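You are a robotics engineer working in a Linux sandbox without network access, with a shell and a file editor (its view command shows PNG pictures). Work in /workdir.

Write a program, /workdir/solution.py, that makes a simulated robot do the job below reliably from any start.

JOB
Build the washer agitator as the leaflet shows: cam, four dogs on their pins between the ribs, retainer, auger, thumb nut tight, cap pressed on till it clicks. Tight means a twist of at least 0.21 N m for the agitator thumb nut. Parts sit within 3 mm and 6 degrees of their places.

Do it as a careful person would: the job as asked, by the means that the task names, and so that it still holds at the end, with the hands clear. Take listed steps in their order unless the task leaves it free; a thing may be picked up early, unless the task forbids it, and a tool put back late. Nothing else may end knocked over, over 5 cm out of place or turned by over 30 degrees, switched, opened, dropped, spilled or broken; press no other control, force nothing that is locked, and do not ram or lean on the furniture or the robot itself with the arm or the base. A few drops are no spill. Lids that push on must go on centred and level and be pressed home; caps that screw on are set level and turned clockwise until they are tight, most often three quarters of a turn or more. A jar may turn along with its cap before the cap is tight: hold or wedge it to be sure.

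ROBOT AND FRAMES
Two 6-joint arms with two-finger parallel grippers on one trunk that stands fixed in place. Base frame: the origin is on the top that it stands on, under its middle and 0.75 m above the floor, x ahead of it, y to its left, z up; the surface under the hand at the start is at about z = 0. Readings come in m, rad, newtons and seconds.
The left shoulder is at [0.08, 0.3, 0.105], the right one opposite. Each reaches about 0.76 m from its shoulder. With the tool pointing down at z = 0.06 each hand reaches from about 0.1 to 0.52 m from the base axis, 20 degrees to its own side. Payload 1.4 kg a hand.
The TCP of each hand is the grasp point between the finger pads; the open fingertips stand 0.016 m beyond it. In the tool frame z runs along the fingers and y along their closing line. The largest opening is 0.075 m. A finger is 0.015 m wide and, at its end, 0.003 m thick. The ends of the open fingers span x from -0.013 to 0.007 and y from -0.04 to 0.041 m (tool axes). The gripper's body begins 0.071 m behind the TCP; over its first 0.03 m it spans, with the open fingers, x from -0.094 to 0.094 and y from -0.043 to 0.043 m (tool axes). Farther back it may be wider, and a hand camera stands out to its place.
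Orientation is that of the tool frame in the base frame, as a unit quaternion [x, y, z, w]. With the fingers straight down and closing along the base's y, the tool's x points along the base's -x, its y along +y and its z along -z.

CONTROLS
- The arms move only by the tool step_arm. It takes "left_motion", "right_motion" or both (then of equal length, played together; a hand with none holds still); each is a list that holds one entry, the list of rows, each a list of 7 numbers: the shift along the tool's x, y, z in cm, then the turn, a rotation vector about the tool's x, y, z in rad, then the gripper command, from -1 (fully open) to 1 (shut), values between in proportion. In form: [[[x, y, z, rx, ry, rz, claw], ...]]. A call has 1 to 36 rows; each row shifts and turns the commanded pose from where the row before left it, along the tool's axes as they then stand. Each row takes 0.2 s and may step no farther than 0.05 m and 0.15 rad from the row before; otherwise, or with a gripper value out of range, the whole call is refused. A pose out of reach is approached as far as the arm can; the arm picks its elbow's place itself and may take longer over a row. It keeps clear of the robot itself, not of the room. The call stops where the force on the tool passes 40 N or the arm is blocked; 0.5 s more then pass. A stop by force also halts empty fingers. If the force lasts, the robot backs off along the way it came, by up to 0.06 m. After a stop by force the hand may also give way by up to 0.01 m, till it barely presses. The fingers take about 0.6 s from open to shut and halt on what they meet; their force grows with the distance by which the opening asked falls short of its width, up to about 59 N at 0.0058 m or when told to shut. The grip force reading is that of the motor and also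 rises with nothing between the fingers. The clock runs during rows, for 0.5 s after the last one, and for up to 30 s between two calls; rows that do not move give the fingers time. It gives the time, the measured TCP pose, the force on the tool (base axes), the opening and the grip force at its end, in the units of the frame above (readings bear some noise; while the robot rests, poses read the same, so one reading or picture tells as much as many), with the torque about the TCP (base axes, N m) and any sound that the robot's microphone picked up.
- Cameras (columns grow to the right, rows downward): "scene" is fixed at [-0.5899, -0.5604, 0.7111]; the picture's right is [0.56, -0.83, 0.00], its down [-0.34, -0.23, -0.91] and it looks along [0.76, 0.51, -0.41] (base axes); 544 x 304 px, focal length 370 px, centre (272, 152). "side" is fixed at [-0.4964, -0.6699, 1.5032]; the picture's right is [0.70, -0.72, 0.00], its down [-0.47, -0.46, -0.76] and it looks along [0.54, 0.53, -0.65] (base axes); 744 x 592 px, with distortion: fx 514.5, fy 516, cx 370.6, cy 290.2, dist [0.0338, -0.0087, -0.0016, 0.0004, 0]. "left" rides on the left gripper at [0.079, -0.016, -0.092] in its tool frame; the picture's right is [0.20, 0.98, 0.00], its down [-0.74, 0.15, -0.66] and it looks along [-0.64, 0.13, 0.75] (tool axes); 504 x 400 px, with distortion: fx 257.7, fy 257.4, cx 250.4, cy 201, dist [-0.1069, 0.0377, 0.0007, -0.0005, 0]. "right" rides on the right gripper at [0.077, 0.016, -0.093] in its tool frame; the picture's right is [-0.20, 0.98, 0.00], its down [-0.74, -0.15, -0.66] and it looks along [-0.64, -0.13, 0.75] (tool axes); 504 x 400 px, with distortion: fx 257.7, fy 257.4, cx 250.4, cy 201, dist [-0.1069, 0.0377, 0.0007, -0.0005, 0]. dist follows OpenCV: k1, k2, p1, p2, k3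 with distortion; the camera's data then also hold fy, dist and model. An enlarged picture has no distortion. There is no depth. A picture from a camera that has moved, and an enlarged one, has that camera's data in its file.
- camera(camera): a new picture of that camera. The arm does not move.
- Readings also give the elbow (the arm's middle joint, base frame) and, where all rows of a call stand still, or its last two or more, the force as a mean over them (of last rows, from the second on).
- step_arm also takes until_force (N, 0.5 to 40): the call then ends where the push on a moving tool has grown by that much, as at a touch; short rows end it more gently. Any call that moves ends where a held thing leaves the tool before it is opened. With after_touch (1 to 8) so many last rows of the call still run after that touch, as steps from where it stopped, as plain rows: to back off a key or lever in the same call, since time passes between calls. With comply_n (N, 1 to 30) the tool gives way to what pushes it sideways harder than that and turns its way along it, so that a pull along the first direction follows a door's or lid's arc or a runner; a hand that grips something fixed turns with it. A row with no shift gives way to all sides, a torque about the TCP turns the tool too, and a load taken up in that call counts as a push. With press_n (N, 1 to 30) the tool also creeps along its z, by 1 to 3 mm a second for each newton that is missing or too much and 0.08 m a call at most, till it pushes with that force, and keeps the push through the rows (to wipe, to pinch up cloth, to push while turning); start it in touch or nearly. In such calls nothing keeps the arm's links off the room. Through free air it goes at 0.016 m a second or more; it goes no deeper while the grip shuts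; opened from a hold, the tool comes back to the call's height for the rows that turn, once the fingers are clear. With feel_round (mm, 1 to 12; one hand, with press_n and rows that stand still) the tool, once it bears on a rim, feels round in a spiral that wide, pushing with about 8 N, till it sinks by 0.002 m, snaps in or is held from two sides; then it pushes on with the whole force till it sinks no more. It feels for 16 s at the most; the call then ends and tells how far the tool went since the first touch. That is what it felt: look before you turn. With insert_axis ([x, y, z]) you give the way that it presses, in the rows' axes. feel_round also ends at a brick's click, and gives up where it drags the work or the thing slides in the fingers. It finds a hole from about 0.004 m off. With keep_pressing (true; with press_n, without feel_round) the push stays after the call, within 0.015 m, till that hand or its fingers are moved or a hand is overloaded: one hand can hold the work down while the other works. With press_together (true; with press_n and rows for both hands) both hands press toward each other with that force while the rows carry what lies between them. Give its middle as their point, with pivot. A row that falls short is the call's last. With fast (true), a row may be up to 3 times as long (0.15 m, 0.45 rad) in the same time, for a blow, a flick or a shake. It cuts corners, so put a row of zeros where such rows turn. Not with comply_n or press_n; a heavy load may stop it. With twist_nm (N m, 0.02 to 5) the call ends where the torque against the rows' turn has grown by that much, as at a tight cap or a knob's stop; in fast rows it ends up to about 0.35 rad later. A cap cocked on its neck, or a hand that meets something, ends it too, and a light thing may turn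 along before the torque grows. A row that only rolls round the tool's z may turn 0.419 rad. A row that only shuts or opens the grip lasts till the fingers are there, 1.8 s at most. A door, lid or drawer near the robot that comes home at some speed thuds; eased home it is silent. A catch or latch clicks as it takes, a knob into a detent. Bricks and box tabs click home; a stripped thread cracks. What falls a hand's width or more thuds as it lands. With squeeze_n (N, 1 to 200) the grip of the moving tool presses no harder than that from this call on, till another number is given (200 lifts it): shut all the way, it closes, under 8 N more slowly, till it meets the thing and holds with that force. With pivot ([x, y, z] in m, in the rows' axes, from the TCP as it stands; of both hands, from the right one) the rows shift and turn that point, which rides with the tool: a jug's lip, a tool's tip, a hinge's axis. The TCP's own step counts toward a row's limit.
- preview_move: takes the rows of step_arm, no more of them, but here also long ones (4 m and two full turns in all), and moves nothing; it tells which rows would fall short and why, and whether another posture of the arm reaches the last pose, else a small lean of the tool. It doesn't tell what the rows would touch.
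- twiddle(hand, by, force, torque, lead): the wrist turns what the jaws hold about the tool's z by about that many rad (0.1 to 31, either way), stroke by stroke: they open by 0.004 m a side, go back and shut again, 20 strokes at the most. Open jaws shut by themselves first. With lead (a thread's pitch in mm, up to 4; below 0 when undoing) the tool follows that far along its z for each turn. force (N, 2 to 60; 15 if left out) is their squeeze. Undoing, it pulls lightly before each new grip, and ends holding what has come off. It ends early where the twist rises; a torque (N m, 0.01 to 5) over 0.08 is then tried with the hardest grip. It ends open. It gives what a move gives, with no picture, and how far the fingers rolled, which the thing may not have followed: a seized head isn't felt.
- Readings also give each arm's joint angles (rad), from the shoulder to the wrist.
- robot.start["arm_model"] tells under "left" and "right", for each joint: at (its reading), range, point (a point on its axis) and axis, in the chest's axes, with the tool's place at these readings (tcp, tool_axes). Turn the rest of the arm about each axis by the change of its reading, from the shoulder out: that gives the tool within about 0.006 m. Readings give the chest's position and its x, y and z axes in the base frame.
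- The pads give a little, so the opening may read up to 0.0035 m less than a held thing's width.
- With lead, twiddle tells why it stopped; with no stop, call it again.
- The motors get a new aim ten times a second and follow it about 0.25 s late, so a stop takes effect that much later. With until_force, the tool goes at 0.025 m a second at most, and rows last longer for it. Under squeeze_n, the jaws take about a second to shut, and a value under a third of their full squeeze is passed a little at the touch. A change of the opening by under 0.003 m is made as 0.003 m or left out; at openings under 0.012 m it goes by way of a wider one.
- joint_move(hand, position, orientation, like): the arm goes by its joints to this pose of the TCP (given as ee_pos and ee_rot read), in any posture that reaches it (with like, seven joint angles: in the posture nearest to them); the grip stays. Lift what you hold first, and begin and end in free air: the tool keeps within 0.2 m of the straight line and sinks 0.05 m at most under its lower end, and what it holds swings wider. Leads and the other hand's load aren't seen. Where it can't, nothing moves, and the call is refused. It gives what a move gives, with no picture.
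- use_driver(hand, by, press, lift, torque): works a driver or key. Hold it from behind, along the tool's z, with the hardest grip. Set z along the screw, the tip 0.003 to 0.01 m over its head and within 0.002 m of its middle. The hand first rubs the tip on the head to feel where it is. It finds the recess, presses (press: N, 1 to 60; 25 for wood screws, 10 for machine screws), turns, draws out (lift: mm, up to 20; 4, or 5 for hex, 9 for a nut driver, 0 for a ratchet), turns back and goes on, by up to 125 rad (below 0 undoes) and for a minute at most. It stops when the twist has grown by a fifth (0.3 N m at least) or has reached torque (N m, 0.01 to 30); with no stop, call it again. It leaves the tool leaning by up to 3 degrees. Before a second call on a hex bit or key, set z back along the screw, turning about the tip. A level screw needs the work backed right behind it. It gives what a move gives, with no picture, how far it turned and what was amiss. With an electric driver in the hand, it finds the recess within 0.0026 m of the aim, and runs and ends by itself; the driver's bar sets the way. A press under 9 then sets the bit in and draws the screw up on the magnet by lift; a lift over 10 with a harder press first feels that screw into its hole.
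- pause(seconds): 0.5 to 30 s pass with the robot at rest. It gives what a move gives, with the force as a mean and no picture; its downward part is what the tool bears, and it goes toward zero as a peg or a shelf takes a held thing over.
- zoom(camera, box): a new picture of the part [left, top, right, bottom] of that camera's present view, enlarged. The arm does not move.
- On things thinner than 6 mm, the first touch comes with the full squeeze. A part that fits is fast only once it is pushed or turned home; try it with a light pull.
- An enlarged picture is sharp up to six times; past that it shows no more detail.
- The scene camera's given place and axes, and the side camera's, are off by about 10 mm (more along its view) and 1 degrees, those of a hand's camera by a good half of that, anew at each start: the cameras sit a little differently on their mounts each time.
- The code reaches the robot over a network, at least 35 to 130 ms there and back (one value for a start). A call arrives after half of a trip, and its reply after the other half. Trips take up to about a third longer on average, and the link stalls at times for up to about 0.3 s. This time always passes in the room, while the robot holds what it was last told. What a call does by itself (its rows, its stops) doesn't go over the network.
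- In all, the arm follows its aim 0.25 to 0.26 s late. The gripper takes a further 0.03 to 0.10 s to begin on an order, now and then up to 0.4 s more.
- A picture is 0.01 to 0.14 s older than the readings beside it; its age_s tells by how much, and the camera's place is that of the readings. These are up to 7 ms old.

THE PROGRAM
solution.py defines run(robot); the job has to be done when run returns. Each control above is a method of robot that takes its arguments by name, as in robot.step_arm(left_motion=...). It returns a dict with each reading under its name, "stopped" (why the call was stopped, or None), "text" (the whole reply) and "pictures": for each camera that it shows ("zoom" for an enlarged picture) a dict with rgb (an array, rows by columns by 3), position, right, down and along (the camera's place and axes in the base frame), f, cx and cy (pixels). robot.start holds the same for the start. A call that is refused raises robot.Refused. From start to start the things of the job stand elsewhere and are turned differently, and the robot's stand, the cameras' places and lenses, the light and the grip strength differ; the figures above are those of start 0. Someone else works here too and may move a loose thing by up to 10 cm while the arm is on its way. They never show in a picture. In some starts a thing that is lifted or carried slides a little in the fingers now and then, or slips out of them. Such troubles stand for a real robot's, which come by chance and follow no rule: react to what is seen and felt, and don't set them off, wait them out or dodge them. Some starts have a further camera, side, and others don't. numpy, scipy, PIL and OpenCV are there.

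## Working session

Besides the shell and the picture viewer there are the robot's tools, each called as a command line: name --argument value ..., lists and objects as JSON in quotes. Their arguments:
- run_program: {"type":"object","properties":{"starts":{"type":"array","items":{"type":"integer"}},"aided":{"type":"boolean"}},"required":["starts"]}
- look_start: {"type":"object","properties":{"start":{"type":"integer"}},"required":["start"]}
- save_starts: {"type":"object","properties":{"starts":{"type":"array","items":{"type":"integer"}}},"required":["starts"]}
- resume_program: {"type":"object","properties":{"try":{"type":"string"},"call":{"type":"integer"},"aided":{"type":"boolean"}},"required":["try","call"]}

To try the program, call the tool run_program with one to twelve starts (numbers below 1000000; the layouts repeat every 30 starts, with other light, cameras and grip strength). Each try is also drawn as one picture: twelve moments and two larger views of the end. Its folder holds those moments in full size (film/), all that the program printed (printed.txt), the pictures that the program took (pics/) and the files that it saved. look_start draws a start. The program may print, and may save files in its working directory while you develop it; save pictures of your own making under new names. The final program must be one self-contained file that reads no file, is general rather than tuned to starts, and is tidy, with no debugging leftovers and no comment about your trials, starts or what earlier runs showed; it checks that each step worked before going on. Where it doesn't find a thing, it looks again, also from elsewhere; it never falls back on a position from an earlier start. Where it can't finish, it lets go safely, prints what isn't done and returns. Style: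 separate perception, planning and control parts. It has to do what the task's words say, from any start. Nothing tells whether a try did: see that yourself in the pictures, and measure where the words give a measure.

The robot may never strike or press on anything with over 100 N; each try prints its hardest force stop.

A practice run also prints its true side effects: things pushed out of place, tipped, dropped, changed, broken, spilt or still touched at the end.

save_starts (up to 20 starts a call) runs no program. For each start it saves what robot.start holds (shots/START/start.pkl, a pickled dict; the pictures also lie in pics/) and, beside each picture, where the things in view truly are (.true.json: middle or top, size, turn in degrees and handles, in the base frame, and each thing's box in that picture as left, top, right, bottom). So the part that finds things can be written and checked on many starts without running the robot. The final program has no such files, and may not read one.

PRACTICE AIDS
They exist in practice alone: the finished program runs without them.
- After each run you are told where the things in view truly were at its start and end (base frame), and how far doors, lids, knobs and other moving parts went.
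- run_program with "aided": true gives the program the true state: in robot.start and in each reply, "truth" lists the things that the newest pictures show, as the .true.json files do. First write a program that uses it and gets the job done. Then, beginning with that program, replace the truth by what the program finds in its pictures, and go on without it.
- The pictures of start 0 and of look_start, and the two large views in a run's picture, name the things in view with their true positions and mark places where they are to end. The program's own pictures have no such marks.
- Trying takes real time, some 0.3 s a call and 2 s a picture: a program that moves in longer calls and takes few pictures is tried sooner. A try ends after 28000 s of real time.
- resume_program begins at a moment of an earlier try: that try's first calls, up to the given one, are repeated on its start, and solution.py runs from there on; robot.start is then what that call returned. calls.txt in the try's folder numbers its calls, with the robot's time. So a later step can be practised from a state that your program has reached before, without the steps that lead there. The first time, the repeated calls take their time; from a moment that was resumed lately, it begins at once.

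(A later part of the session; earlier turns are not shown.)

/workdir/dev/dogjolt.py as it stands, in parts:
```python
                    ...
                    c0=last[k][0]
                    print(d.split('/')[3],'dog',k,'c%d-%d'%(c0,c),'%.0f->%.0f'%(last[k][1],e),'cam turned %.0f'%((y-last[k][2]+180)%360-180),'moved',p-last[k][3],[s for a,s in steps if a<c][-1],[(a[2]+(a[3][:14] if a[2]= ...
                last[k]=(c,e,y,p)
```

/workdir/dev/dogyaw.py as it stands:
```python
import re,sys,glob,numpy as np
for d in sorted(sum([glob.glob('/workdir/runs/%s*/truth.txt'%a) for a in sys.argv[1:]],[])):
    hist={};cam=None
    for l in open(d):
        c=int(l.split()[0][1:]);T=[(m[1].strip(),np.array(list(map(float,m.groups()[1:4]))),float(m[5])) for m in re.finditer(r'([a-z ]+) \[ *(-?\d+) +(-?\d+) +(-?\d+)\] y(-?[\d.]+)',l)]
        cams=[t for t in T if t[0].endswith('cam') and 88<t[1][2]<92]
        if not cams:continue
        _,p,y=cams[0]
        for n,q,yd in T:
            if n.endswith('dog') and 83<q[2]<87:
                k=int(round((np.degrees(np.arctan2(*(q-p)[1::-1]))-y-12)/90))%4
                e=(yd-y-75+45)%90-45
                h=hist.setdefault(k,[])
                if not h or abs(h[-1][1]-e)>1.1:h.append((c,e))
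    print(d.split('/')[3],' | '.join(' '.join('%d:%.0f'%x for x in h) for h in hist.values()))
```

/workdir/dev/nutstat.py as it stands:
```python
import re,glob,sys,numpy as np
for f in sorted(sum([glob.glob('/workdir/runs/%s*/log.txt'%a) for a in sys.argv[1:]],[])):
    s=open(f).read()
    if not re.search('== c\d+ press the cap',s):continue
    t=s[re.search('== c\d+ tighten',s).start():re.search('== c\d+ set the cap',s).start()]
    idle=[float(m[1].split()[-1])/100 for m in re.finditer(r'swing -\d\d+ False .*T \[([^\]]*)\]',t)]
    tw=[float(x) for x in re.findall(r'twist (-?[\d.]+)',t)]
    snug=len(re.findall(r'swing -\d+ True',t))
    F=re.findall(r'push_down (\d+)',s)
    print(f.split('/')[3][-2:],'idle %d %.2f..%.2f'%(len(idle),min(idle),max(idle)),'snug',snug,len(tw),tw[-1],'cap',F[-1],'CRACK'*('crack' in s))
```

run_program --starts '[144,145,146,147,148,149,150,151,152,153,154,155]' --aided true

```text
start 144: the program ran to its end; ended at 1149 s after 813 calls; force stops 0; side effects: none; picture: runs/045_start144/film.png
truly, at the start (base frame, m): agitator base middle [0.247, -0.118, 0.076], turned -170.0 degrees; agitator cam middle [0.276, 0.24, 0.026], turned -90.0 degrees; agitator dog middle [0.373, 0.273, 0.015], turned 0.0 degrees; agitator dog middle [0.373, 0.221, 0.015], turned 0.0 degrees; agitator dog middle [0.376, 0.182, 0.015], turned 140.0 degrees; agitator dog middle [0.373, 0.117, 0.015], turned 0.0 degrees; dog retainer middle [0.276, 0.137, 0.017], turned -90.0 degrees; agitator auger middle [0.321, -0.416, 0.05], turned -75.0 degrees; agitator thumb nut middle [0.308, -0.537, 0.016], turned -75.0 degrees; agitator cap middle [0.387, -0.525, 0.024], turned 56.0 degrees; auger parts board middle [0.331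, -0.455, 0.006], turned -75.0 degrees; dog parts board middle [0.32, 0.195, 0.006], turned -90.0 degrees; dish sponge middle [0.572, 0.178, 0.016]; spray bottle trigger middle [0.522, -0.414, 0.225], turned to -0.0 degrees (shut 0.0, open 20.0); spray bottle middle [0.558, -0.413, 0.135], turned 2.0 degrees; celery stub middle [0.57, -0.609, 0.012], turned -55.0 degrees
truly, at the end (base frame, m): agitator base middle [0.247, -0.117, 0.076], turned -170.0 degrees; agitator cam middle [0.247, -0.118, 0.09], turned 82.0 degrees; agitator dog middle [0.215, -0.12, 0.085], turned -116.0 degrees; agitator dog middle [0.244, -0.087, 0.085], turned 157.0 degrees; agitator dog middle [0.249, -0.149, 0.085], turned -24.0 degrees; agitator dog middle [0.278, -0.116, 0.085], turned 67.0 degrees; dog retainer middle [0.247, -0.117, 0.102], turned -113.0 degrees; agitator auger middle [0.247, -0.117, 0.1], turned -66.0 degrees; agitator thumb nut middle [0.247, -0.117, 0.15], turned 19.0 degrees; agitator cap middle [0.247, -0.117, 0.15], turned 92.0 degrees; auger parts board middle [0.331, -0.455, 0.006], turned -75.0 degrees; spray bottle trigger middle [0.522, -0.414, 0.225], turned to -0.0 degrees (shut 0.0, open 20.0); dog parts board middle [0.32, 0.195, 0.006], turned -90.0 degrees; spray bottle middle [0.558, -0.413, 0.135], turned 2.0 degrees; dish sponge middle [0.572, 0.178, 0.016]; washing machine agitator leaflet middle [0.59, -0.142, 0.133], turned -93.0 degrees
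truly, parts that move: spray bottle trigger turns from 0 (shut) to 20 (open) degrees: -0 at the start, -0 to -0 on the way, -0 at the end
c813 The agitator is built.

start 145: the program ran to its end; ended at 1180 s after 782 calls; force stops 0; side effects: none; picture: runs/045_start145/film.png
truly, at the start (base frame, m): agitator base middle [0.238, -0.105, 0.076], turned 71.0 degrees; agitator cam middle [0.272, 0.264, 0.026], turned -96.0 degrees; agitator dog middle [0.37, 0.275, 0.015], turned -6.0 degrees; agitator dog middle [0.365, 0.223, 0.015], turned -6.0 degrees; agitator dog middle [0.341, 0.162, 0.015], turned 128.0 degrees; agitator dog middle [0.355, 0.119, 0.015], turned -6.0 degrees; dog retainer middle [0.26, 0.149, 0.017], turned -96.0 degrees; agitator auger middle [0.269, -0.416, 0.05], turned -61.0 degrees; agitator thumb nut middle [0.317, -0.537, 0.016], turned -168.0 degrees; agitator cap middle [0.361, -0.493, 0.024], turned -61.0 degrees; auger parts board middle [0.288, -0.451, 0.006], turned -61.0 degrees; dog parts board middle [0.31, 0.202, 0.006], turned -96.0 degrees; dish sponge middle [0.59, 0.163, 0.016]; spray bottle trigger middle [0.566, -0.467, 0.225], turned to -0.0 degrees (shut 0.0, open 20.0); spray bottle middle [0.594, -0.443, 0.135], turned 40.0 degrees; celery stub middle [0.578, -0.636, 0.012], turned -54.0 degrees
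truly, at the end (base frame, m): agitator base middle [0.237, -0.105, 0.076], turned 71.0 degrees; agitator cam middle [0.238, -0.106, 0.09], turned 62.0 degrees; agitator dog middle [0.208, -0.097, 0.085], turned -132.0 degrees; agitator dog middle [0.246, -0.075, 0.085], turned 136.0 degrees; agitator dog middle [0.229, -0.135, 0.085], turned -44.0 degrees; agitator dog middle [0.268, -0.114, 0.085], turned 47.0 degrees; dog retainer middle [0.238, -0.106, 0.102], turned -150.0 degrees; agitator auger middle [0.237, -0.106, 0.1], turned 126.0 degrees; agitator thumb nut middle [0.237, -0.105, 0.15], turned -22.0 degrees; agitator cap middle [0.237, -0.106, 0.15], turned -1.0 degrees; auger parts board middle [0.288, -0.451, 0.006], turned -61.0 degrees; dog parts board middle [0.31, 0.202, 0.006], turned -96.0 degrees; spray bottle trigger middle [0.566, -0.467, 0.225], turned to -0.0 degrees (shut 0.0, open 20.0); spray bottle middle [0.594, -0.443, 0.135], turned 40.0 degrees; washing machine agitator leaflet middle [0.575, -0.142, 0.133], turned -94.0 degrees; dish sponge middle [0.59, 0.163, 0.016]
truly, parts that move: spray bottle trigger turns from 0 (shut) to 20 (open) degrees: -0 at the start, -0 to -0 on the way, -0 at the end
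c782 The agitator is built.

start 146: the program ran to its end; ended at 1305 s after 901 calls; force stops 0; side effects: none; picture: runs/045_start146/film.png
truly, at the start (base frame, m): agitator base middle [0.228, -0.132, 0.076], turned -92.0 degrees; agitator cam middle [0.267, 0.262, 0.026], turned -40.0 degrees; agitator dog middle [0.373, 0.273, 0.015], turned 0.0 degrees; agitator dog middle [0.373, 0.221, 0.015], turned 0.0 degrees; agitator dog middle [0.375, 0.182, 0.015], turned -127.0 degrees; agitator dog middle [0.373, 0.117, 0.015], turned 0.0 degrees; dog retainer middle [0.276, 0.137, 0.017], turned -90.0 degrees; agitator auger middle [0.317, -0.423, 0.05], turned -92.0 degrees; agitator thumb nut middle [0.27, -0.536, 0.016], turned -92.0 degrees; dog parts board middle [0.32, 0.195, 0.006], turned -90.0 degrees; spray bottle trigger middle [0.511, -0.42, 0.225], turned to -0.0 degrees (shut 0.0, open 20.0); spray bottle middle [0.548, -0.42, 0.135], turned 1.0 degrees; dish sponge middle [0.567, 0.216, 0.016]; auger parts board middle [0.316, -0.463, 0.006], turned -92.0 degrees; washing machine agitator leaflet middle [0.562, -0.104, 0.133], turned -84.0 degrees; carrot top middle [0.563, -0.605, 0.012], turned -158.0 degrees
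truly, at the end (base frame, m): agitator base middle [0.228, -0.131, 0.076], turned -92.0 degrees; agitator cam middle [0.228, -0.131, 0.09], turned -36.0 degrees; agitator dog middle [0.256, -0.144, 0.085], turned 39.0 degrees; agitator dog middle [0.24, -0.103, 0.085], turned 131.0 degrees; agitator dog middle [0.215, -0.16, 0.085], turned -50.0 degrees; agitator dog middle [0.199, -0.117, 0.085], turned -145.0 degrees; dog retainer middle [0.228, -0.131, 0.102], turned -153.0 degrees; agitator auger middle [0.228, -0.131, 0.1], turned 59.0 degrees; agitator thumb nut middle [0.228, -0.131, 0.15], turned 3.0 degrees; agitator cap middle [0.228, -0.131, 0.15], turned -39.0 degrees; auger parts board middle [0.316, -0.463, 0.006], turned -92.0 degrees; spray bottle trigger middle [0.511, -0.42, 0.225], turned to -0.0 degrees (shut 0.0, open 20.0); dog parts board middle [0.32, 0.195, 0.006], turned -90.0 degrees; spray bottle middle [0.548, -0.42, 0.135], turned 1.0 degrees; dish sponge middle [0.567, 0.216, 0.016]; washing machine agitator leaflet middle [0.562, -0.104, 0.133], turned -84.0 degrees
truly, parts that move: spray bottle trigger turns from 0 (shut) to 20 (open) degrees: -0 at the start, -0 to -0 on the way, -0 at the end; pizza box left back ear turns from 90 (shut) to 0 (open) degrees: 0 at the start, 0 to 0 on the way, 0 at the end; pizza box left side turns from 90 (shut) to 0 (open) degrees: 0 at the start, 0 to 0 on the way, 0 at the end
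c577 Trying to fit the retainer: the retainer is not where it was.
c901 The agitator is built.

start 147: the program ran to its end; ended at 1299 s after 897 calls; force stops 0; side effects: none; picture: runs/045_start147/film.png
truly, at the start (base frame, m): agitator base middle [0.324, -0.204, 0.076], turned -88.0 degrees; agitator cam middle [0.276, 0.253, 0.026], turned -90.0 degrees; agitator dog middle [0.373, 0.273, 0.015], turned 0.0 degrees; agitator dog middle [0.373, 0.221, 0.015], turned 0.0 degrees; agitator dog middle [0.359, 0.186, 0.015], turned -136.0 degrees; agitator dog middle [0.373, 0.117, 0.015], turned 0.0 degrees; dog retainer middle [0.276, 0.137, 0.017], turned -90.0 degrees; agitator auger middle [0.358, -0.442, 0.05], turned -90.0 degrees; agitator thumb nut middle [0.315, -0.556, 0.016], turned -90.0 degrees; agitator cap middle [0.423, -0.566, 0.024], turned 172.0 degrees; dog parts board middle [0.32, 0.195, 0.006], turned -90.0 degrees; auger parts board middle [0.359, -0.482, 0.006], turned -90.0 degrees; dish sponge middle [0.614, 0.171, 0.016]; carrot top middle [0.568, -0.587, 0.012], turned -136.0 degrees; spray bottle trigger middle [0.585, -0.424, 0.225], turned to -0.0 degrees (shut 0.0, open 20.0); celery stub middle [0.579, -0.627, 0.012], turned -16.0 degrees
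truly, at the end (base frame, m): agitator base middle [0.325, -0.204, 0.076], turned -88.0 degrees; agitator cam middle [0.325, -0.204, 0.09], turned 54.0 degrees; agitator dog middle [0.297, -0.191, 0.085], turned -141.0 degrees; agitator dog middle [0.312, -0.232, 0.085], turned -48.0 degrees; agitator dog middle [0.354, -0.216, 0.085], turned 39.0 degrees; agitator dog middle [0.338, -0.175, 0.085], turned 130.0 degrees; dog retainer middle [0.325, -0.203, 0.102], turned -173.0 degrees; agitator auger middle [0.325, -0.204, 0.1], turned -57.0 degrees; agitator thumb nut middle [0.325, -0.204, 0.15], turned -10.0 degrees; agitator cap middle [0.325, -0.204, 0.15], turned -174.0 degrees; auger parts board middle [0.359, -0.482, 0.006], turned -90.0 degrees; dog parts board middle [0.32, 0.195, 0.006], turned -90.0 degrees; spray bottle trigger middle [0.585, -0.424, 0.225], turned to -0.0 degrees (shut 0.0, open 20.0); spray bottle middle [0.622, -0.422, 0.135], turned 3.0 degrees; washing machine agitator leaflet middle [0.578, -0.109, 0.133], turned -85.0 degrees; carrot top middle [0.568, -0.587, 0.012], turned -136.0 degrees
truly, parts that move: spray bottle trigger turns from 0 (shut) to 20 (open) degrees: -0 at the start, -0 to -0 on the way, -0 at the end
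c546 Trying to fit the retainer: the retainer is not where it was.
c897 The agitator is built.

start 148: the program ran to its end; ended at 1079 s after 749 calls; force stops 0; side effects: none; picture: runs/045_start148/film.png
truly, at the start (base frame, m): agitator base middle [0.243, -0.138, 0.076], turned 70.0 degrees; agitator cam middle [0.268, 0.252, 0.026], turned -90.0 degrees; agitator dog middle [0.364, 0.272, 0.015], turned 0.0 degrees; agitator dog middle [0.364, 0.22, 0.015], turned 0.0 degrees; agitator dog middle [0.364, 0.168, 0.015], turned 0.0 degrees; agitator dog middle [0.365, 0.116, 0.015], turned 0.0 degrees; agitator auger middle [0.297, -0.451, 0.05], turned -64.0 degrees; agitator thumb nut middle [0.308, -0.573, 0.016], turned -64.0 degrees; agitator cap middle [0.386, -0.532, 0.024], turned -64.0 degrees; auger parts board middle [0.315, -0.487, 0.006], turned -64.0 degrees; dog parts board middle [0.312, 0.194, 0.006], turned -90.0 degrees; dish sponge middle [0.586, 0.205, 0.016]; carrot top middle [0.549, -0.622, 0.012], turned -144.0 degrees; spray bottle middle [0.591, -0.424, 0.135], turned 7.0 degrees; celery stub middle [0.554, -0.664, 0.012], turned -24.0 degrees; scrap saucer middle [0.564, -0.642, 0.01], turned 6.0 degrees
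truly, at the end (base frame, m): agitator base middle [0.243, -0.138, 0.076], turned 70.0 degrees; agitator cam middle [0.242, -0.138, 0.09], turned 89.0 degrees; agitator dog middle [0.237, -0.107, 0.085], turned 163.0 degrees; agitator dog middle [0.212, -0.143, 0.085], turned -107.0 degrees; agitator dog middle [0.274, -0.132, 0.085], turned 74.0 degrees; agitator dog middle [0.248, -0.168, 0.085], turned -16.0 degrees; dog retainer middle [0.243, -0.138, 0.102], turned -104.0 degrees; agitator auger middle [0.243, -0.138, 0.1], turned -37.0 degrees; agitator cap middle [0.243, -0.138, 0.15], turned -18.0 degrees; auger parts board middle [0.315, -0.487, 0.006], turned -64.0 degrees; dog parts board middle [0.312, 0.194, 0.006], turned -90.0 degrees; spray bottle middle [0.591, -0.424, 0.135], turned 7.0 degrees; dish sponge middle [0.586, 0.205, 0.016]; washing machine agitator leaflet middle [0.56, -0.097, 0.133], turned -84.0 degrees; carrot top middle [0.549, -0.622, 0.012], turned -144.0 degrees; scrap saucer middle [0.564, -0.642, 0.01], turned 6.0 degrees
truly, parts that move: spray bottle trigger turns from 0 (shut) to 20 (open) degrees: -0 at the start, -0 to -0 on the way, -0 at the end
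c749 The agitator is built.

start 149: the program ran to its end; ended at 1162 s after 804 calls; force stops 0; side effects: none; picture: runs/045_start149/film.png
truly, at the start (base frame, m): agitator base middle [0.243, -0.116, 0.076], turned 179.0 degrees; agitator cam middle [0.29, 0.245, 0.026], turned -85.0 degrees; agitator dog middle [0.385, 0.272, 0.015], turned 5.0 degrees; agitator dog middle [0.389, 0.221, 0.015], turned 5.0 degrees; agitator dog middle [0.386, 0.175, 0.015], turned -19.0 degrees; agitator dog middle [0.402, 0.136, 0.015], turned -51.0 degrees; dog retainer middle [0.3, 0.129, 0.017], turned -85.0 degrees; agitator auger middle [0.344, -0.407, 0.05], turned -86.0 degrees; agitator thumb nut middle [0.307, -0.523, 0.016], turned -86.0 degrees; agitator cap middle [0.395, -0.516, 0.024], turned -86.0 degrees; auger parts board middle [0.346, -0.446, 0.006], turned -86.0 degrees; dog parts board middle [0.339, 0.19, 0.006], turned -85.0 degrees; dish sponge middle [0.583, 0.216, 0.016]; spray bottle trigger middle [0.517, -0.459, 0.225], turned to -0.0 degrees (shut 0.0, open 20.0); spray bottle middle [0.552, -0.451, 0.135], turned 13.0 degrees; carrot top middle [0.55, -0.586, 0.012], turned -159.0 degrees
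truly, at the end (base frame, m): agitator base middle [0.243, -0.116, 0.076], turned 179.0 degrees; agitator cam middle [0.244, -0.116, 0.09], turned 132.0 degrees; agitator dog middle [0.219, -0.097, 0.085], turned -152.0 degrees; agitator dog middle [0.225, -0.14, 0.085], turned -64.0 degrees; agitator dog middle [0.262, -0.09, 0.085], turned 119.0 degrees; agitator dog middle [0.269, -0.134, 0.085], turned 27.0 degrees; dog retainer middle [0.244, -0.116, 0.102], turned -109.0 degrees; agitator auger middle [0.244, -0.116, 0.1], turned 28.0 degrees; agitator cap middle [0.244, -0.116, 0.15], turned -44.0 degrees; auger parts board middle [0.346, -0.447, 0.006], turned -86.0 degrees; dog parts board middle [0.339, 0.19, 0.006], turned -85.0 degrees; spray bottle trigger middle [0.517, -0.459, 0.225], turned to -0.0 degrees (shut 0.0, open 20.0); spray bottle middle [0.552, -0.451, 0.135], turned 13.0 degrees; washing machine agitator leaflet middle [0.583, -0.18, 0.133], turned -88.0 degrees; dish sponge middle [0.583, 0.216, 0.016]; carrot top middle [0.55, -0.586, 0.012], turned -159.0 degrees
truly, parts that move: spray bottle trigger turns from 0 (shut) to 20 (open) degrees: -0 at the start, -0 to -0 on the way, -0 at the end
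c804 The agitator is built.

start 150: the program ran to its end; ended at 1174 s after 839 calls; force stops 0; side effects: none; picture: runs/045_start150/film.png
truly, at the start (base frame, m): agitator base middle [0.231, -0.101, 0.076], turned 102.0 degrees; agitator cam middle [0.269, 0.341, 0.026], turned -83.0 degrees; agitator dog middle [0.362, 0.372, 0.015], turned 7.0 degrees; agitator dog middle [0.369, 0.321, 0.015], turned 7.0 degrees; agitator dog middle [0.375, 0.269, 0.015], turned 7.0 degrees; agitator dog middle [0.382, 0.207, 0.015], turned -155.0 degrees; dog retainer middle [0.283, 0.225, 0.017], turned -83.0 degrees; agitator auger middle [0.341, -0.356, 0.05], turned -100.0 degrees; agitator thumb nut middle [0.294, -0.453, 0.016], turned 180.0 degrees; agitator cap middle [0.364, -0.474, 0.024], turned -100.0 degrees; dog parts board middle [0.32, 0.288, 0.006], turned -83.0 degrees; spray bottle middle [0.544, -0.332, 0.135], turned 21.0 degrees; spray bottle trigger middle [0.51, -0.345, 0.225], turned to -0.0 degrees (shut 0.0, open 20.0); auger parts board middle [0.334, -0.395, 0.006], turned -100.0 degrees; dish sponge middle [0.619, 0.249, 0.016]; carrot top middle [0.605, -0.475, 0.012], turned -154.0 degrees
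truly, at the end (base frame, m): agitator base middle [0.231, -0.101, 0.076], turned 102.0 degrees; agitator cam middle [0.232, -0.101, 0.09], turned -89.0 degrees; agitator dog middle [0.262, -0.094, 0.085], turned 76.0 degrees; agitator dog middle [0.239, -0.132, 0.085], turned -14.0 degrees; agitator dog middle [0.225, -0.07, 0.085], turned 165.0 degrees; agitator dog middle [0.201, -0.108, 0.085], turned -105.0 degrees; dog retainer middle [0.232, -0.1, 0.102], turned -142.0 degrees; agitator auger middle [0.232, -0.101, 0.1], turned -97.0 degrees; agitator thumb nut middle [0.231, -0.101, 0.15], turned 165.0 degrees; agitator cap middle [0.232, -0.101, 0.15], turned -60.0 degrees; auger parts board middle [0.334, -0.395, 0.006], turned -100.0 degrees; dog parts board middle [0.32, 0.288, 0.006], turned -83.0 degrees; spray bottle trigger middle [0.51, -0.345, 0.225], turned to -0.0 degrees (shut 0.0, open 20.0); spray bottle middle [0.544, -0.332, 0.135], turned 21.0 degrees; carrot top middle [0.605, -0.475, 0.012], turned -154.0 degrees; dish sponge middle [0.619, 0.249, 0.016]
truly, parts that move: spray bottle trigger turns from 0 (shut) to 20 (open) degrees: -0 at the start, -0 to -0 on the way, -0 at the end
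c839 The agitator is built.

start 151: the program ran to its end; ended at 1266 s after 854 calls; force stops 0; side effects: none; picture: runs/045_start151/film.png
truly, at the start (base frame, m): agitator base middle [0.256, -0.114, 0.076], turned 99.0 degrees; agitator cam middle [0.276, 0.253, 0.026], turned -90.0 degrees; agitator dog middle [0.373, 0.273, 0.015], turned 0.0 degrees; agitator dog middle [0.373, 0.221, 0.015], turned 0.0 degrees; agitator dog middle [0.384, 0.178, 0.015], turned 173.0 degrees; agitator dog middle [0.394, 0.134, 0.015], turned -172.0 degrees; dog retainer middle [0.276, 0.137, 0.017], turned -90.0 degrees; agitator auger middle [0.285, -0.426, 0.05], turned -63.0 degrees; agitator thumb nut middle [0.285, -0.544, 0.016], turned -41.0 degrees; agitator cap middle [0.387, -0.514, 0.024], turned 141.0 degrees; dog parts board middle [0.32, 0.195, 0.006], turned -90.0 degrees; auger parts board middle [0.303, -0.462, 0.006], turned -63.0 degrees; spray bottle middle [0.606, -0.433, 0.135], turned 21.0 degrees; spray bottle trigger middle [0.572, -0.446, 0.225], turned to -0.0 degrees (shut 0.0, open 20.0); washing machine agitator leaflet middle [0.589, -0.092, 0.133], turned -93.0 degrees; dish sponge middle [0.646, 0.213, 0.016]
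truly, at the end (base frame, m): agitator base middle [0.256, -0.114, 0.076], turned 99.0 degrees; agitator cam middle [0.257, -0.115, 0.09], turned -21.0 degrees; agitator dog middle [0.287, -0.12, 0.085], turned 54.0 degrees; agitator dog middle [0.252, -0.146, 0.085], turned -36.0 degrees; agitator dog middle [0.262, -0.083, 0.085], turned 143.0 degrees; agitator dog middle [0.226, -0.11, 0.085], turned -125.0 degrees; dog retainer middle [0.257, -0.115, 0.102], turned -117.0 degrees; agitator auger middle [0.256, -0.115, 0.1], turned -102.0 degrees; agitator thumb nut middle [0.256, -0.114, 0.15], turned 48.0 degrees; agitator cap middle [0.256, -0.115, 0.15], turned -173.0 degrees; auger parts board middle [0.303, -0.462, 0.006], turned -63.0 degrees; dog parts board middle [0.32, 0.195, 0.006], turned -90.0 degrees; spray bottle trigger middle [0.572, -0.446, 0.225], turned to -0.0 degrees (shut 0.0, open 20.0); spray bottle middle [0.606, -0.433, 0.135], turned 21.0 degrees; carrot top middle [0.548, -0.555, 0.012], turned -157.0 degrees; celery stub middle [0.544, -0.597, 0.012], turned -37.0 degrees
truly, parts that move: spray bottle trigger turns from 0 (shut) to 20 (open) degrees: -0 at the start, -0 to -0 on the way, -0 at the end
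c854 The agitator is built.

start 152: the program ran to its end; ended at 1310 s after 910 calls; force stops 0; side effects: none; picture: runs/045_start152/film.png
truly, at the start (base frame, m): agitator base middle [0.211, -0.101, 0.076], turned 84.0 degrees; agitator cam middle [0.221, 0.359, 0.026], turned -93.0 degrees; agitator dog middle [0.332, 0.374, 0.015], turned -139.0 degrees; agitator dog middle [0.316, 0.322, 0.015], turned -3.0 degrees; agitator dog middle [0.321, 0.277, 0.015], turned 118.0 degrees; agitator dog middle [0.31, 0.218, 0.015], turned -3.0 degrees; dog retainer middle [0.215, 0.244, 0.017], turned -93.0 degrees; agitator auger middle [0.266, -0.332, 0.05], turned -82.0 degrees; agitator thumb nut middle [0.233, -0.459, 0.016], turned 124.0 degrees; agitator cap middle [0.345, -0.443, 0.024], turned 62.0 degrees; dog parts board middle [0.262, 0.299, 0.006], turned -93.0 degrees; spray bottle trigger middle [0.511, -0.315, 0.225], turned to -0.0 degrees (shut 0.0, open 20.0); spray bottle middle [0.548, -0.313, 0.135], turned 3.0 degrees; dish sponge middle [0.582, 0.292, 0.016]; auger parts board middle [0.271, -0.372, 0.006], turned -82.0 degrees; washing machine agitator leaflet middle [0.551, -0.023, 0.133], turned -89.0 degrees
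truly, at the end (base frame, m): agitator base middle [0.138, -0.092, 0.076], turned 89.0 degrees; agitator cam middle [0.138, -0.092, 0.09], turned -131.0 degrees; agitator dog middle [0.153, -0.064, 0.085], turned 125.0 degrees; agitator dog middle [0.165, -0.107, 0.085], turned 32.0 degrees; agitator dog middle [0.122, -0.119, 0.085], turned -57.0 degrees; agitator dog middle [0.11, -0.076, 0.085], turned -148.0 degrees; dog retainer middle [0.137, -0.091, 0.102], turned -87.0 degrees; agitator auger middle [0.139, -0.092, 0.1], turned -107.0 degrees; agitator thumb nut middle [0.138, -0.092, 0.15], turned -109.0 degrees; agitator cap middle [0.139, -0.092, 0.15], turned 102.0 degrees; auger parts board middle [0.271, -0.372, 0.006], turned -82.0 degrees; dog parts board middle [0.262, 0.299, 0.006], turned -93.0 degrees; spray bottle trigger middle [0.511, -0.315, 0.225], turned to -0.0 degrees (shut 0.0, open 20.0); spray bottle middle [0.548, -0.313, 0.135], turned 3.0 degrees; carrot top middle [0.533, -0.454, 0.012], turned -163.0 degrees; celery stub middle [0.525, -0.496, 0.012], turned -43.0 degrees
truly, parts that move: spray bottle trigger turns from 0 (shut) to 20 (open) degrees: -0 at the start, -0 to -0 on the way, -0 at the end
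c109 Trying to fit the cam: the right arm was stopped: stopped in row 4 (right hand): the held thing left the tool; the commanded pose is now the measured one.
c910 The agitator is built.

start 153: the program ran to its end; ended at 1173 s after 780 calls; force stops 0; side effects: none; picture: runs/045_start153/film.png
truly, at the start (base frame, m): agitator base middle [0.217, -0.161, 0.076], turned -178.0 degrees; agitator cam middle [0.326, 0.251, 0.026], turned -88.0 degrees; agitator dog middle [0.418, 0.271, 0.015], turned 56.0 degrees; agitator dog middle [0.423, 0.223, 0.015], turned 2.0 degrees; agitator dog middle [0.413, 0.179, 0.015], turned 35.0 degrees; agitator dog middle [0.41, 0.123, 0.015], turned 40.0 degrees; dog retainer middle [0.33, 0.136, 0.017], turned -88.0 degrees; agitator auger middle [0.34, -0.453, 0.05], turned -89.0 degrees; agitator thumb nut middle [0.298, -0.568, 0.016], turned -89.0 degrees; agitator cap middle [0.396, -0.574, 0.024], turned 9.0 degrees; dog parts board middle [0.372, 0.195, 0.006], turned -88.0 degrees; spray bottle middle [0.546, -0.425, 0.135], turned 18.0 degrees; spray bottle trigger middle [0.511, -0.436, 0.225], turned to -0.0 degrees (shut 0.0, open 20.0); auger parts board middle [0.341, -0.493, 0.006], turned -89.0 degrees; dish sponge middle [0.605, 0.177, 0.016]; washing machine agitator leaflet middle [0.602, -0.12, 0.133], turned -91.0 degrees
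truly, at the end (base frame, m): agitator base middle [0.236, -0.12, 0.076], turned -178.0 degrees; agitator cam middle [0.237, -0.12, 0.09], turned 138.0 degrees; agitator dog middle [0.21, -0.105, 0.085], turned -150.0 degrees; agitator dog middle [0.253, -0.092, 0.085], turned 122.0 degrees; agitator dog middle [0.221, -0.147, 0.085], turned -56.0 degrees; agitator dog middle [0.264, -0.135, 0.085], turned 34.0 degrees; dog retainer middle [0.237, -0.12, 0.102], turned -105.0 degrees; agitator auger middle [0.237, -0.119, 0.1], turned -29.0 degrees; agitator thumb nut middle [0.236, -0.12, 0.15], turned 14.0 degrees; agitator cap middle [0.237, -0.119, 0.15], turned 57.0 degrees; auger parts board middle [0.341, -0.493, 0.006], turned -89.0 degrees; spray bottle trigger middle [0.511, -0.436, 0.225], turned to -0.0 degrees (shut 0.0, open 20.0); dog parts board middle [0.372, 0.195, 0.006], turned -88.0 degrees; spray bottle middle [0.546, -0.425, 0.135], turned 18.0 degrees; carrot top middle [0.57, -0.561, 0.012], turned -150.0 degrees; washing machine agitator leaflet middle [0.602, -0.12, 0.133], turned -91.0 degrees
truly, parts that move: spray bottle trigger turns from 0 (shut) to 20 (open) degrees: -0 at the start, -0 to -0 on the way, -0 at the end
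c780 The agitator is built.

start 154: the program ran to its end; ended at 1168 s after 757 calls; force stops 0; side effects: none; picture: runs/045_start154/film.png
truly, at the start (base frame, m): agitator base middle [0.177, -0.109, 0.076], turned 79.0 degrees; agitator cam middle [0.226, 0.253, 0.026], turned -90.0 degrees; agitator dog middle [0.325, 0.265, 0.015], turned -177.0 degrees; agitator dog middle [0.323, 0.221, 0.015], turned 0.0 degrees; agitator dog middle [0.323, 0.169, 0.015], turned 0.0 degrees; dog retainer middle [0.226, 0.137, 0.017], turned -90.0 degrees; agitator auger middle [0.288, -0.408, 0.05], turned -87.0 degrees; agitator thumb nut middle [0.238, -0.507, 0.016], turned 31.0 degrees; agitator cap middle [0.338, -0.518, 0.024], turned -87.0 degrees; washing machine agitator leaflet middle [0.529, -0.152, 0.133], turned -90.0 degrees; spray bottle trigger middle [0.49, -0.432, 0.225], turned to -0.0 degrees (shut 0.0, open 20.0); spray bottle middle [0.525, -0.442, 0.135], turned -16.0 degrees; dog parts board middle [0.27, 0.195, 0.006], turned -90.0 degrees; auger parts board middle [0.29, -0.448, 0.006], turned -87.0 degrees; dish sponge middle [0.577, 0.128, 0.016]; carrot top middle [0.52, -0.59, 0.012], turned -129.0 degrees
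truly, at the end (base frame, m): agitator base middle [0.177, -0.109, 0.076], turned 78.0 degrees; agitator cam middle [0.177, -0.11, 0.09], turned 28.0 degrees; agitator dog middle [0.158, -0.086, 0.085], turned -168.0 degrees; agitator dog middle [0.154, -0.13, 0.085], turned -76.0 degrees; agitator dog middle [0.201, -0.089, 0.085], turned 105.0 degrees; agitator dog middle [0.198, -0.133, 0.085], turned 15.0 degrees; dog retainer middle [0.177, -0.11, 0.102], turned -104.0 degrees; agitator auger middle [0.177, -0.11, 0.1], turned -117.0 degrees; agitator thumb nut middle [0.177, -0.109, 0.15], turned 48.0 degrees; agitator cap middle [0.177, -0.11, 0.15], turned 10.0 degrees; auger parts board middle [0.29, -0.448, 0.006], turned -87.0 degrees; spray bottle trigger middle [0.49, -0.432, 0.225], turned to -0.0 degrees (shut 0.0, open 20.0); dog parts board middle [0.27, 0.195, 0.006], turned -90.0 degrees; spray bottle middle [0.525, -0.442, 0.135], turned -16.0 degrees; washing machine agitator leaflet middle [0.529, -0.152, 0.133], turned -90.0 degrees; carrot top middle [0.52, -0.59, 0.012], turned -129.0 degrees
truly, parts that move: spray bottle trigger turns from 0 (shut) to 20 (open) degrees: -0 at the start, -0 to -0 on the way, -0 at the end
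c757 The agitator is built.

start 155: the program ran to its end; ended at 1188 s after 821 calls; force stops 0; side effects: none; picture: runs/045_start155/film.png
truly, at the start (base frame, m): agitator base middle [0.217, -0.131, 0.076], turned 168.0 degrees; agitator cam middle [0.276, 0.253, 0.026], turned -90.0 degrees; agitator dog middle [0.373, 0.273, 0.015], turned 0.0 degrees; agitator dog middle [0.373, 0.221, 0.015], turned 0.0 degrees; agitator dog middle [0.373, 0.169, 0.015], turned 0.0 degrees; agitator dog middle [0.373, 0.117, 0.015], turned 0.0 degrees; dog retainer middle [0.293, 0.143, 0.017], turned -171.0 degrees; agitator auger middle [0.29, -0.455, 0.05], turned -73.0 degrees; agitator thumb nut middle [0.282, -0.577, 0.016], turned -73.0 degrees; agitator cap middle [0.365, -0.549, 0.024], turned -73.0 degrees; dog parts board middle [0.32, 0.195, 0.006], turned -90.0 degrees; dish sponge middle [0.568, 0.202, 0.016]; spray bottle trigger middle [0.556, -0.443, 0.225], turned to -0.0 degrees (shut 0.0, open 20.0); auger parts board middle [0.302, -0.493, 0.006], turned -73.0 degrees; spray bottle middle [0.592, -0.448, 0.135], turned -8.0 degrees; washing machine agitator leaflet middle [0.574, -0.103, 0.133], turned -91.0 degrees
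truly, at the end (base frame, m): agitator base middle [0.217, -0.132, 0.076], turned 168.0 degrees; agitator cam middle [0.217, -0.132, 0.09], turned -1.0 degrees; agitator dog middle [0.211, -0.102, 0.085], turned 167.0 degrees; agitator dog middle [0.248, -0.127, 0.085], turned 77.0 degrees; agitator dog middle [0.186, -0.138, 0.085], turned -106.0 degrees; agitator dog middle [0.223, -0.163, 0.085], turned -17.0 degrees; dog retainer middle [0.217, -0.132, 0.102], turned 131.0 degrees; agitator auger middle [0.218, -0.132, 0.1], turned 75.0 degrees; agitator thumb nut middle [0.217, -0.132, 0.15], turned 25.0 degrees; agitator cap middle [0.218, -0.132, 0.15], turned -31.0 degrees; auger parts board middle [0.302, -0.493, 0.006], turned -73.0 degrees; dog parts board middle [0.32, 0.195, 0.006], turned -90.0 degrees; spray bottle trigger middle [0.556, -0.443, 0.225], turned to -0.0 degrees (shut 0.0, open 20.0); spray bottle middle [0.592, -0.448, 0.135], turned -8.0 degrees; dish sponge middle [0.568, 0.202, 0.016]; washing machine agitator leaflet middle [0.574, -0.103, 0.133], turned -91.0 degrees
truly, parts that move: spray bottle trigger turns from 0 (shut) to 20 (open) degrees: -0 at the start, -0 to -0 on the way, -0 at the end
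c821 The agitator is built.
```

```bash
cd /workdir; cp tmp/solution_042.py solution.py; python3 dev/dogyaw.py 045 | cut -c1-200; for d in runs/045_*; do echo $d; sed -n '/line up the dogs t=/,/fit the retainer t=/p' $d/log.txt | grep -E "^!!|sight_dogs (seen|LOG)" | sed 's/\.0)/)/g; s/^ *//' | sed -n '1p;$p' | cut -c1-170; done; python3 dev/nutstat.py 045 | cut -c1-200
```

```text
045_start144 217:-1 | 281:0 | 368:-1 | 455:-1 475:-3
045_start145 212:0 | 271:-1 | 356:-1 | 430:-1 451:-4 481:1
045_start146 238:0 410:-4 | 308:-1 409:1 410:3 522:1 | 392:-1 410:-4 541:0 555:5 569:1 | 476:0 495:8 508:6 523:0
045_start147 231:0 391:2 | 307:-1 412:1 | 394:1 398:3 | 476:0 508:-4 538:0
045_start148 207:0 | 265:0 | 328:0 | 399:-1 418:-5 448:0
045_start149 204:1 476:-1 | 268:0 475:2 | 337:1 441:-1 | 420:-4 475:-2 476:-4 489:-2 490:1
045_start150 207:0 | 281:-1 | 351:-1 | 436:0 455:5 501:1
045_start151 238:0 | 303:-1 | 365:0 | 450:0 468:-5 523:0
045_start152 242:0 432:-2 | 323:0 | 413:-2 | 497:0 516:4 546:1
045_start153 223:-1 381:1 | 281:0 | 359:0 | 434:0 453:-3
045_start154 203:0 451:2 | 262:0 343:2 | 347:0 | 418:0 438:-4 466:-1
045_start155 206:0 350:-2 | 275:-1 | 356:0 497:3 | 434:0 454:5 497:8 498:3
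runs/045_start144
c498-499 sight_dogs seen [(-174, -2.8), (-84, -1.8), (6, -0.2), (96, -0.7)] true [(-176, -3), (-86, -1), (3, 0), (93, 0)]
c498-499 sight_dogs seen [(-174, -2.8), (-84, -1.8), (6, -0.2), (96, -0.7)] true [(-176, -3), (-86, -1), (3, 0), (93, 0)]
runs/045_start145
c470-471 sight_dogs seen [(-103, -1.4), (-12, -0.6), (77, -1.8), (166, -3.3)] true [(-106, -1), (-14, -1), (75, -1), (165, -3)]
c485-486 sight_dogs seen [(-104, -1.2), (-13, -0.7), (76, -2.1), (166, 0.5)] true [(-106, -1), (-16, 0), (73, -1), (164, 1)]
runs/045_start146
c513-514 sight_dogs seen [(-111, 1.9), (-21, 6.7), (67, -4), (157, -3.8)] true [(-114, 2), (-25, 6), (65, -5), (156, -4)]
c573-574 sight_dogs seen [(-113, 0.9), (-22, 0.2), (67, 1.7), (156, -3.4)] true [(-114, 1), (-24, 0), (65, 1), (153, -4)]
runs/045_start147
c527-528 sight_dogs seen [(-112, 2.7), (-22, 0.9), (67, 1.1), (157, -3.9)] true [(-114, 3), (-22, 0), (67, 1), (158, -5)]
c542-543 sight_dogs seen [(-112, 2.9), (-22, 0.7), (67, 0.8), (157, 0.9)] true [(-114, 3), (-22, 1), (67, 2), (155, 1)]
runs/045_start148
c437-438 sight_dogs seen [(-168, -0.5), (-78, 0.1), (11, -0.3), (101, -4)] true [(-170, 0), (-78, 0), (10, 0), (100, -4)]
c452-453 sight_dogs seen [(-168, -0.8), (-78, 0.1), (11, -0.8), (101, -0.7)] true [(-170, 0), (-78, 0), (10, 0), (99, 0)]
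runs/045_start149
c462-463 sight_dogs seen [(-127, -3.3), (-37, -0.4), (52, 0.4), (142, 0.9)] true [(-128, -3), (-37, 0), (52, 1), (142, 1)]
c494-495 sight_dogs seen [(-125, -1.3), (-34, -0.7), (55, 1.4), (145, 1.5)] true [(-127, -2), (-34, -1), (54, 1), (142, 1)]
runs/045_start150
c474-475 sight_dogs seen [(-164, 0), (-74, 4.9), (15, -0.4), (105, -0.5)] true [(-165, 0), (-76, 5), (14, 0), (104, 0)]
c505-506 sight_dogs seen [(-165, -0.8), (-76, 0.1), (14, 0.6), (104, -0.7)] true [(-167, -1), (-77, 0), (13, 1), (102, 0)]
runs/045_start151
c487-488 sight_dogs seen [(-94, -3.8), (-3, -0.5), (86, 0.6), (176, -0.1)] true [(-95, -4), (-5, -1), (84, 0), (174, -1)]
c525-526 sight_dogs seen [(-97, 0.1), (-7, 0.2), (82, -0.8), (172, 0.6)] true [(-97, 0), (-8, 0), (81, -1), (170, 0)]
runs/045_start152
c535-536 sight_dogs seen [(-119, -0.6), (-30, -2.3), (60, 3.6), (150, -1.2)] true [(-120, -1), (-29, -2), (59, 4), (147, -2)]
c550-551 sight_dogs seen [(-119, -0.6), (-29, -2.1), (61, 0.9), (150, -1.8)] true [(-119, 0), (-29, -2), (61, 1), (150, -1)]
runs/045_start153
c472-473 sight_dogs seen [(-117, 0.4), (-26, 1.1), (63, -0.8), (152, -2.4)] true [(-118, 1), (-28, 1), (60, 0), (150, -3)]
c472-473 sight_dogs seen [(-117, 0.4), (-26, 1.1), (63, -0.8), (152, -2.4)] true [(-118, 1), (-28, 1), (60, 0), (150, -3)]
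runs/045_start154
c455-456 sight_dogs seen [(-139, 0.5), (-48, 1.4), (41, 1.5), (130, -3.6)] true [(-137, 1), (-48, 2), (39, 2), (129, -3)]
c470-471 sight_dogs seen [(-139, 0.3), (-48, 1.4), (41, 1.7), (130, -1.8)] true [(-138, 1), (-50, 2), (41, 2), (131, -1)]
runs/045_start155
c472-473 sight_dogs seen [(-168, 5.4), (-79, -1), (10, -1.3), (101, 0.5)] true [(-170, 5), (-80, -1), (10, -2), (100, 0)]
c502-503 sight_dogs seen [(-169, -0.3), (-79, -1.4), (11, 2.3), (101, 2.5)] true [(-168, 0), (-79, -1), (10, 3), (101, 3)]
44 idle 14 0.03..0.12 snug 1 11 0.4 cap 14 
45 idle 12 0.03..0.10 snug 1 6 0.4 cap 14 
46 idle 12 0.04..0.12 snug 1 5 0.39 cap 22 
47 idle 12 0.03..0.12 snug 1 17 0.41 cap 22 
48 idle 14 0.02..0.10 snug 1 6 0.39 cap 14 
49 idle 13 0.02..0.10 snug 1 8 0.51 cap 14 
50 idle 13 0.04..0.11 snug 1 8 0.48 cap 18 
51 idle 13 0.05..0.14 snug 1 9 0.45 cap 14 
52 idle 13 0.03..0.11 snug 1 7 0.41 cap 14 
53 idle 12 0.02..0.12 snug 1 7 0.43 cap 18 
54 idle 13 0.03..0.09 snug 1 8 0.47 cap 10 
55 idle 13 0.05..0.20 snug 1 14 0.44 cap 10 /workdir/dev/nutstat.py:4: SyntaxWarning: invalid escape sequence '\d'
  if not re.search('== c\d+ press the cap',s):continue
/workdir/dev/nutstat.py:5: SyntaxWarning: invalid escape sequence '\d'
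  t=s[re.search('== c\d+ tighten',s).start():re.search('== c\d+ set the cap',s).start()]
/workdir/dev/nutstat.py:5: SyntaxWarning: invalid escape sequence '\d'
  t=s[re.search('== c\d+ tighten',s).start():re.search('== c\d+ set the cap',s).start()]
```

```bash
cd /workdir; cmp solution.py tmp/solution_042.py && echo "solution.py = 042"; python3 dev/dogjolt.py 045 | sed 's/045_start//; s/cam turned/ct/' | cut -c1-130; for s in 149 155; do echo "--- $s"; sed -n '/line up the dogs t=/,/fit the retainer t=/p' runs/045_start$s/log.txt | grep -vE "^  #|SHORT" | sed 's/\.0)/)/g; s/  */ /g' | cut -c1-170; done
```

```text
solution.py = 042
144 dog 1 c474-475 -1->-3 ct -1 moved [-1. -1.  0.] CROOK ['swing']
145 dog 1 c450-451 -1->-4 ct 0 moved [0. 0. 0.] CROOK ['swing']
145 dog 1 c480-481 -3->1 ct -1 moved [0. 0. 0.] line up the dogs []
146 dog 3 c408-409 -1->1 ct -1 moved [0. 0. 0.] fit dog 4 ['shut 21.2 mm 7 N']
146 dog 1 c409-410 -1->-4 ct 80 moved [0. 0. 0.] fit dog 4 []
146 dog 3 c409-410 1->3 ct 80 moved [0. 0. 0.] fit dog 4 []
146 dog 2 c409-410 -1->-4 ct 80 moved [0. 0. 0.] fit dog 4 []
146 dog 0 c494-495 -1->8 ct -4 moved [0. 0. 0.] CROOK []
146 dog 0 c522-523 6->0 ct 0 moved [0. 0. 0.] line up the dogs ['swing']
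146 dog 1 c540-541 -5->0 ct -1 moved [0. 0. 0.] line up the dogs []
146 dog 1 c554-555 0->5 ct -1 moved [ 0. -1.  0.] line up the dogs []
146 dog 1 c568-569 5->1 ct 1 moved [-1.  1.  0.] line up the dogs ['swing']
147 dog 2 c397-398 1->3 ct 1 moved [0. 1. 0.] fit dog 3 []
147 dog 1 c507-508 0->-4 ct 0 moved [-1.  0.  0.] CROOK ['swing']
147 dog 1 c537-538 -4->0 ct 0 moved [0. 0. 0.] line up the dogs []
148 dog 0 c417-418 -1->-5 ct 0 moved [0. 0. 0.] CROOK ['swing']
148 dog 0 c447-448 -4->0 ct 0 moved [0. 0. 0.] line up the dogs []
149 dog 0 c475-476 -2->-4 ct -86 moved [0. 1. 0.] line up the dogs ['swing']
149 dog 0 c488-489 -4->-2 ct 0 moved [0. 0. 0.] line up the dogs ['shut 26.6 mm 5 N']
149 dog 0 c489-490 -2->1 ct 0 moved [0. 0. 0.] line up the dogs []
150 dog 1 c454-455 1->5 ct 0 moved [0. 0. 0.] CROOK []
150 dog 1 c500-501 5->1 ct 0 moved [0. 0. 0.] line up the dogs ['swing']
151 dog 0 c467-468 1->-5 ct 1 moved [0. 1. 0.] CROOK ['swing']
151 dog 0 c520-523 -4->0 ct -1 moved [-1.  0.  0.] line up the dogs []
152 dog 2 c515-516 0->4 ct 1 moved [1. 0. 0.] CROOK []
152 dog 2 c545-546 5->1 ct 1 moved [0. 0. 0.] line up the dogs ['swing']
153 dog 0 c452-453 0->-3 ct -1 moved [-1.  0.  0.] CROOK ['swing']
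154 dog 1 c437-438 0->-4 ct 0 moved [0. 0. 0.] CROOK ['swing']
154 dog 1 c465-466 -4->-1 ct 0 moved [1. 0. 0.] line up the dogs []
155 dog 1 c453-454 1->5 ct 0 moved [0. 0. 0.] CROOK []
155 dog 1 c496-497 5->8 ct -3 moved [ 1. -1.  0.] line up the dogs ['shut 26.4 mm 10 N']
155 dog 0 c496-497 1->3 ct -3 moved [ 1. -1.  0.] line up the dogs ['shut 26.4 mm 10 N']
155 dog 1 c497-498 8->3 ct 0 moved [-1.  0.  0.] line up the dogs ['swing']
--- 149
== c461 line up the dogs t=672 cpu=111 wall=16:34:57 rss=182
 c462-463 sight_dogs seen [(-127, -3.3), (-37, -0.4), (52, 0.4), (142, 0.9)] true [(-128, -3), (-37, 0), (52, 1), (142, 1)]
 c472-474 settle [ 0.8 -0.4 0.1 -0.6 -3.3 -2. ] lag [ 0.7 1.2 -1.1]
 c475-475 shut 21.6 mm 7 N
 c476-476 swing -90 False (248.0 -111.6 113.1 y-178.6 t179.5) F [2.6 2.1 0.5] T [-5. 0. 3.] op 21.6
 c483-484 sight_dogs seen [(-125, -1.8), (-34, -0.6), (55, 1.2), (144, -3.4)] true [(-127, -2), (-34, -1), (54, 1), (143, -4)]
 c488-488 settle [ 0. 0.5 -0.5 -5.4 1.3 3.2] lag [ 0.5 -0.6 3.1]
 c489-489 shut 26.6 mm 5 N
 c481-493 straighten true [(-127, -2), (-34, -1), (54, 1), (142, 1)]
 c494-495 sight_dogs seen [(-125, -1.3), (-34, -0.7), (55, 1.4), (145, 1.5)] true [(-127, -2), (-34, -1), (54, 1), (142, 1)]
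== c495 fit the retainer t=719 cpu=122 wall=16:36:49 rss=182
--- 155
== c471 line up the dogs t=680 cpu=114 wall=16:34:59 rss=213
 c472-473 sight_dogs seen [(-168, 5.4), (-79, -1), (10, -1.3), (101, 0.5)] true [(-170, 5), (-80, -1), (10, -2), (100, 0)]
 c482-482 settle [-0.4 -0.1 0.2 -2. -1.3 3.1] lag [ 1.8 1. -0.3]
 c483-483 shut 20.8 mm 7 N
 c484-484 swing -90 False (220.7 -125.4 112.5 y-176.6 t179.4) F [-0.1 0.8 -0.7] T [5. 0. 6.] op 20.7
 c491-492 sight_dogs seen [(-176, -1), (-86, -1.3), (4, 0.5), (94, 5.4)] true [(-167, -1), (-75, -2), (14, 1), (104, 5)]
 c496-496 settle [ 0.4 0.2 -0.5 -3. 2.3 -0.7] lag [-0.5 0. 2.3]
 c497-497 shut 26.4 mm 10 N
 c498-498 swing -5 False (215.2 -93.7 97.6 y-112.8 t179.9) F [-1.3 -2. 0.9] T [-1. -1. 4.] op 26.4
 c489-501 straighten true [(-168, 0), (-79, -1), (10, 3), (101, 3)]
 c502-503 sight_dogs seen [(-169, -0.3), (-79, -1.4), (11, 2.3), (101, 2.5)] true [(-168, 0), (-79, -1), (10, 3), (101, 3)]
== c503 fit the retainer t=724 cpu=124 wall=16:36:44 rss=213
```

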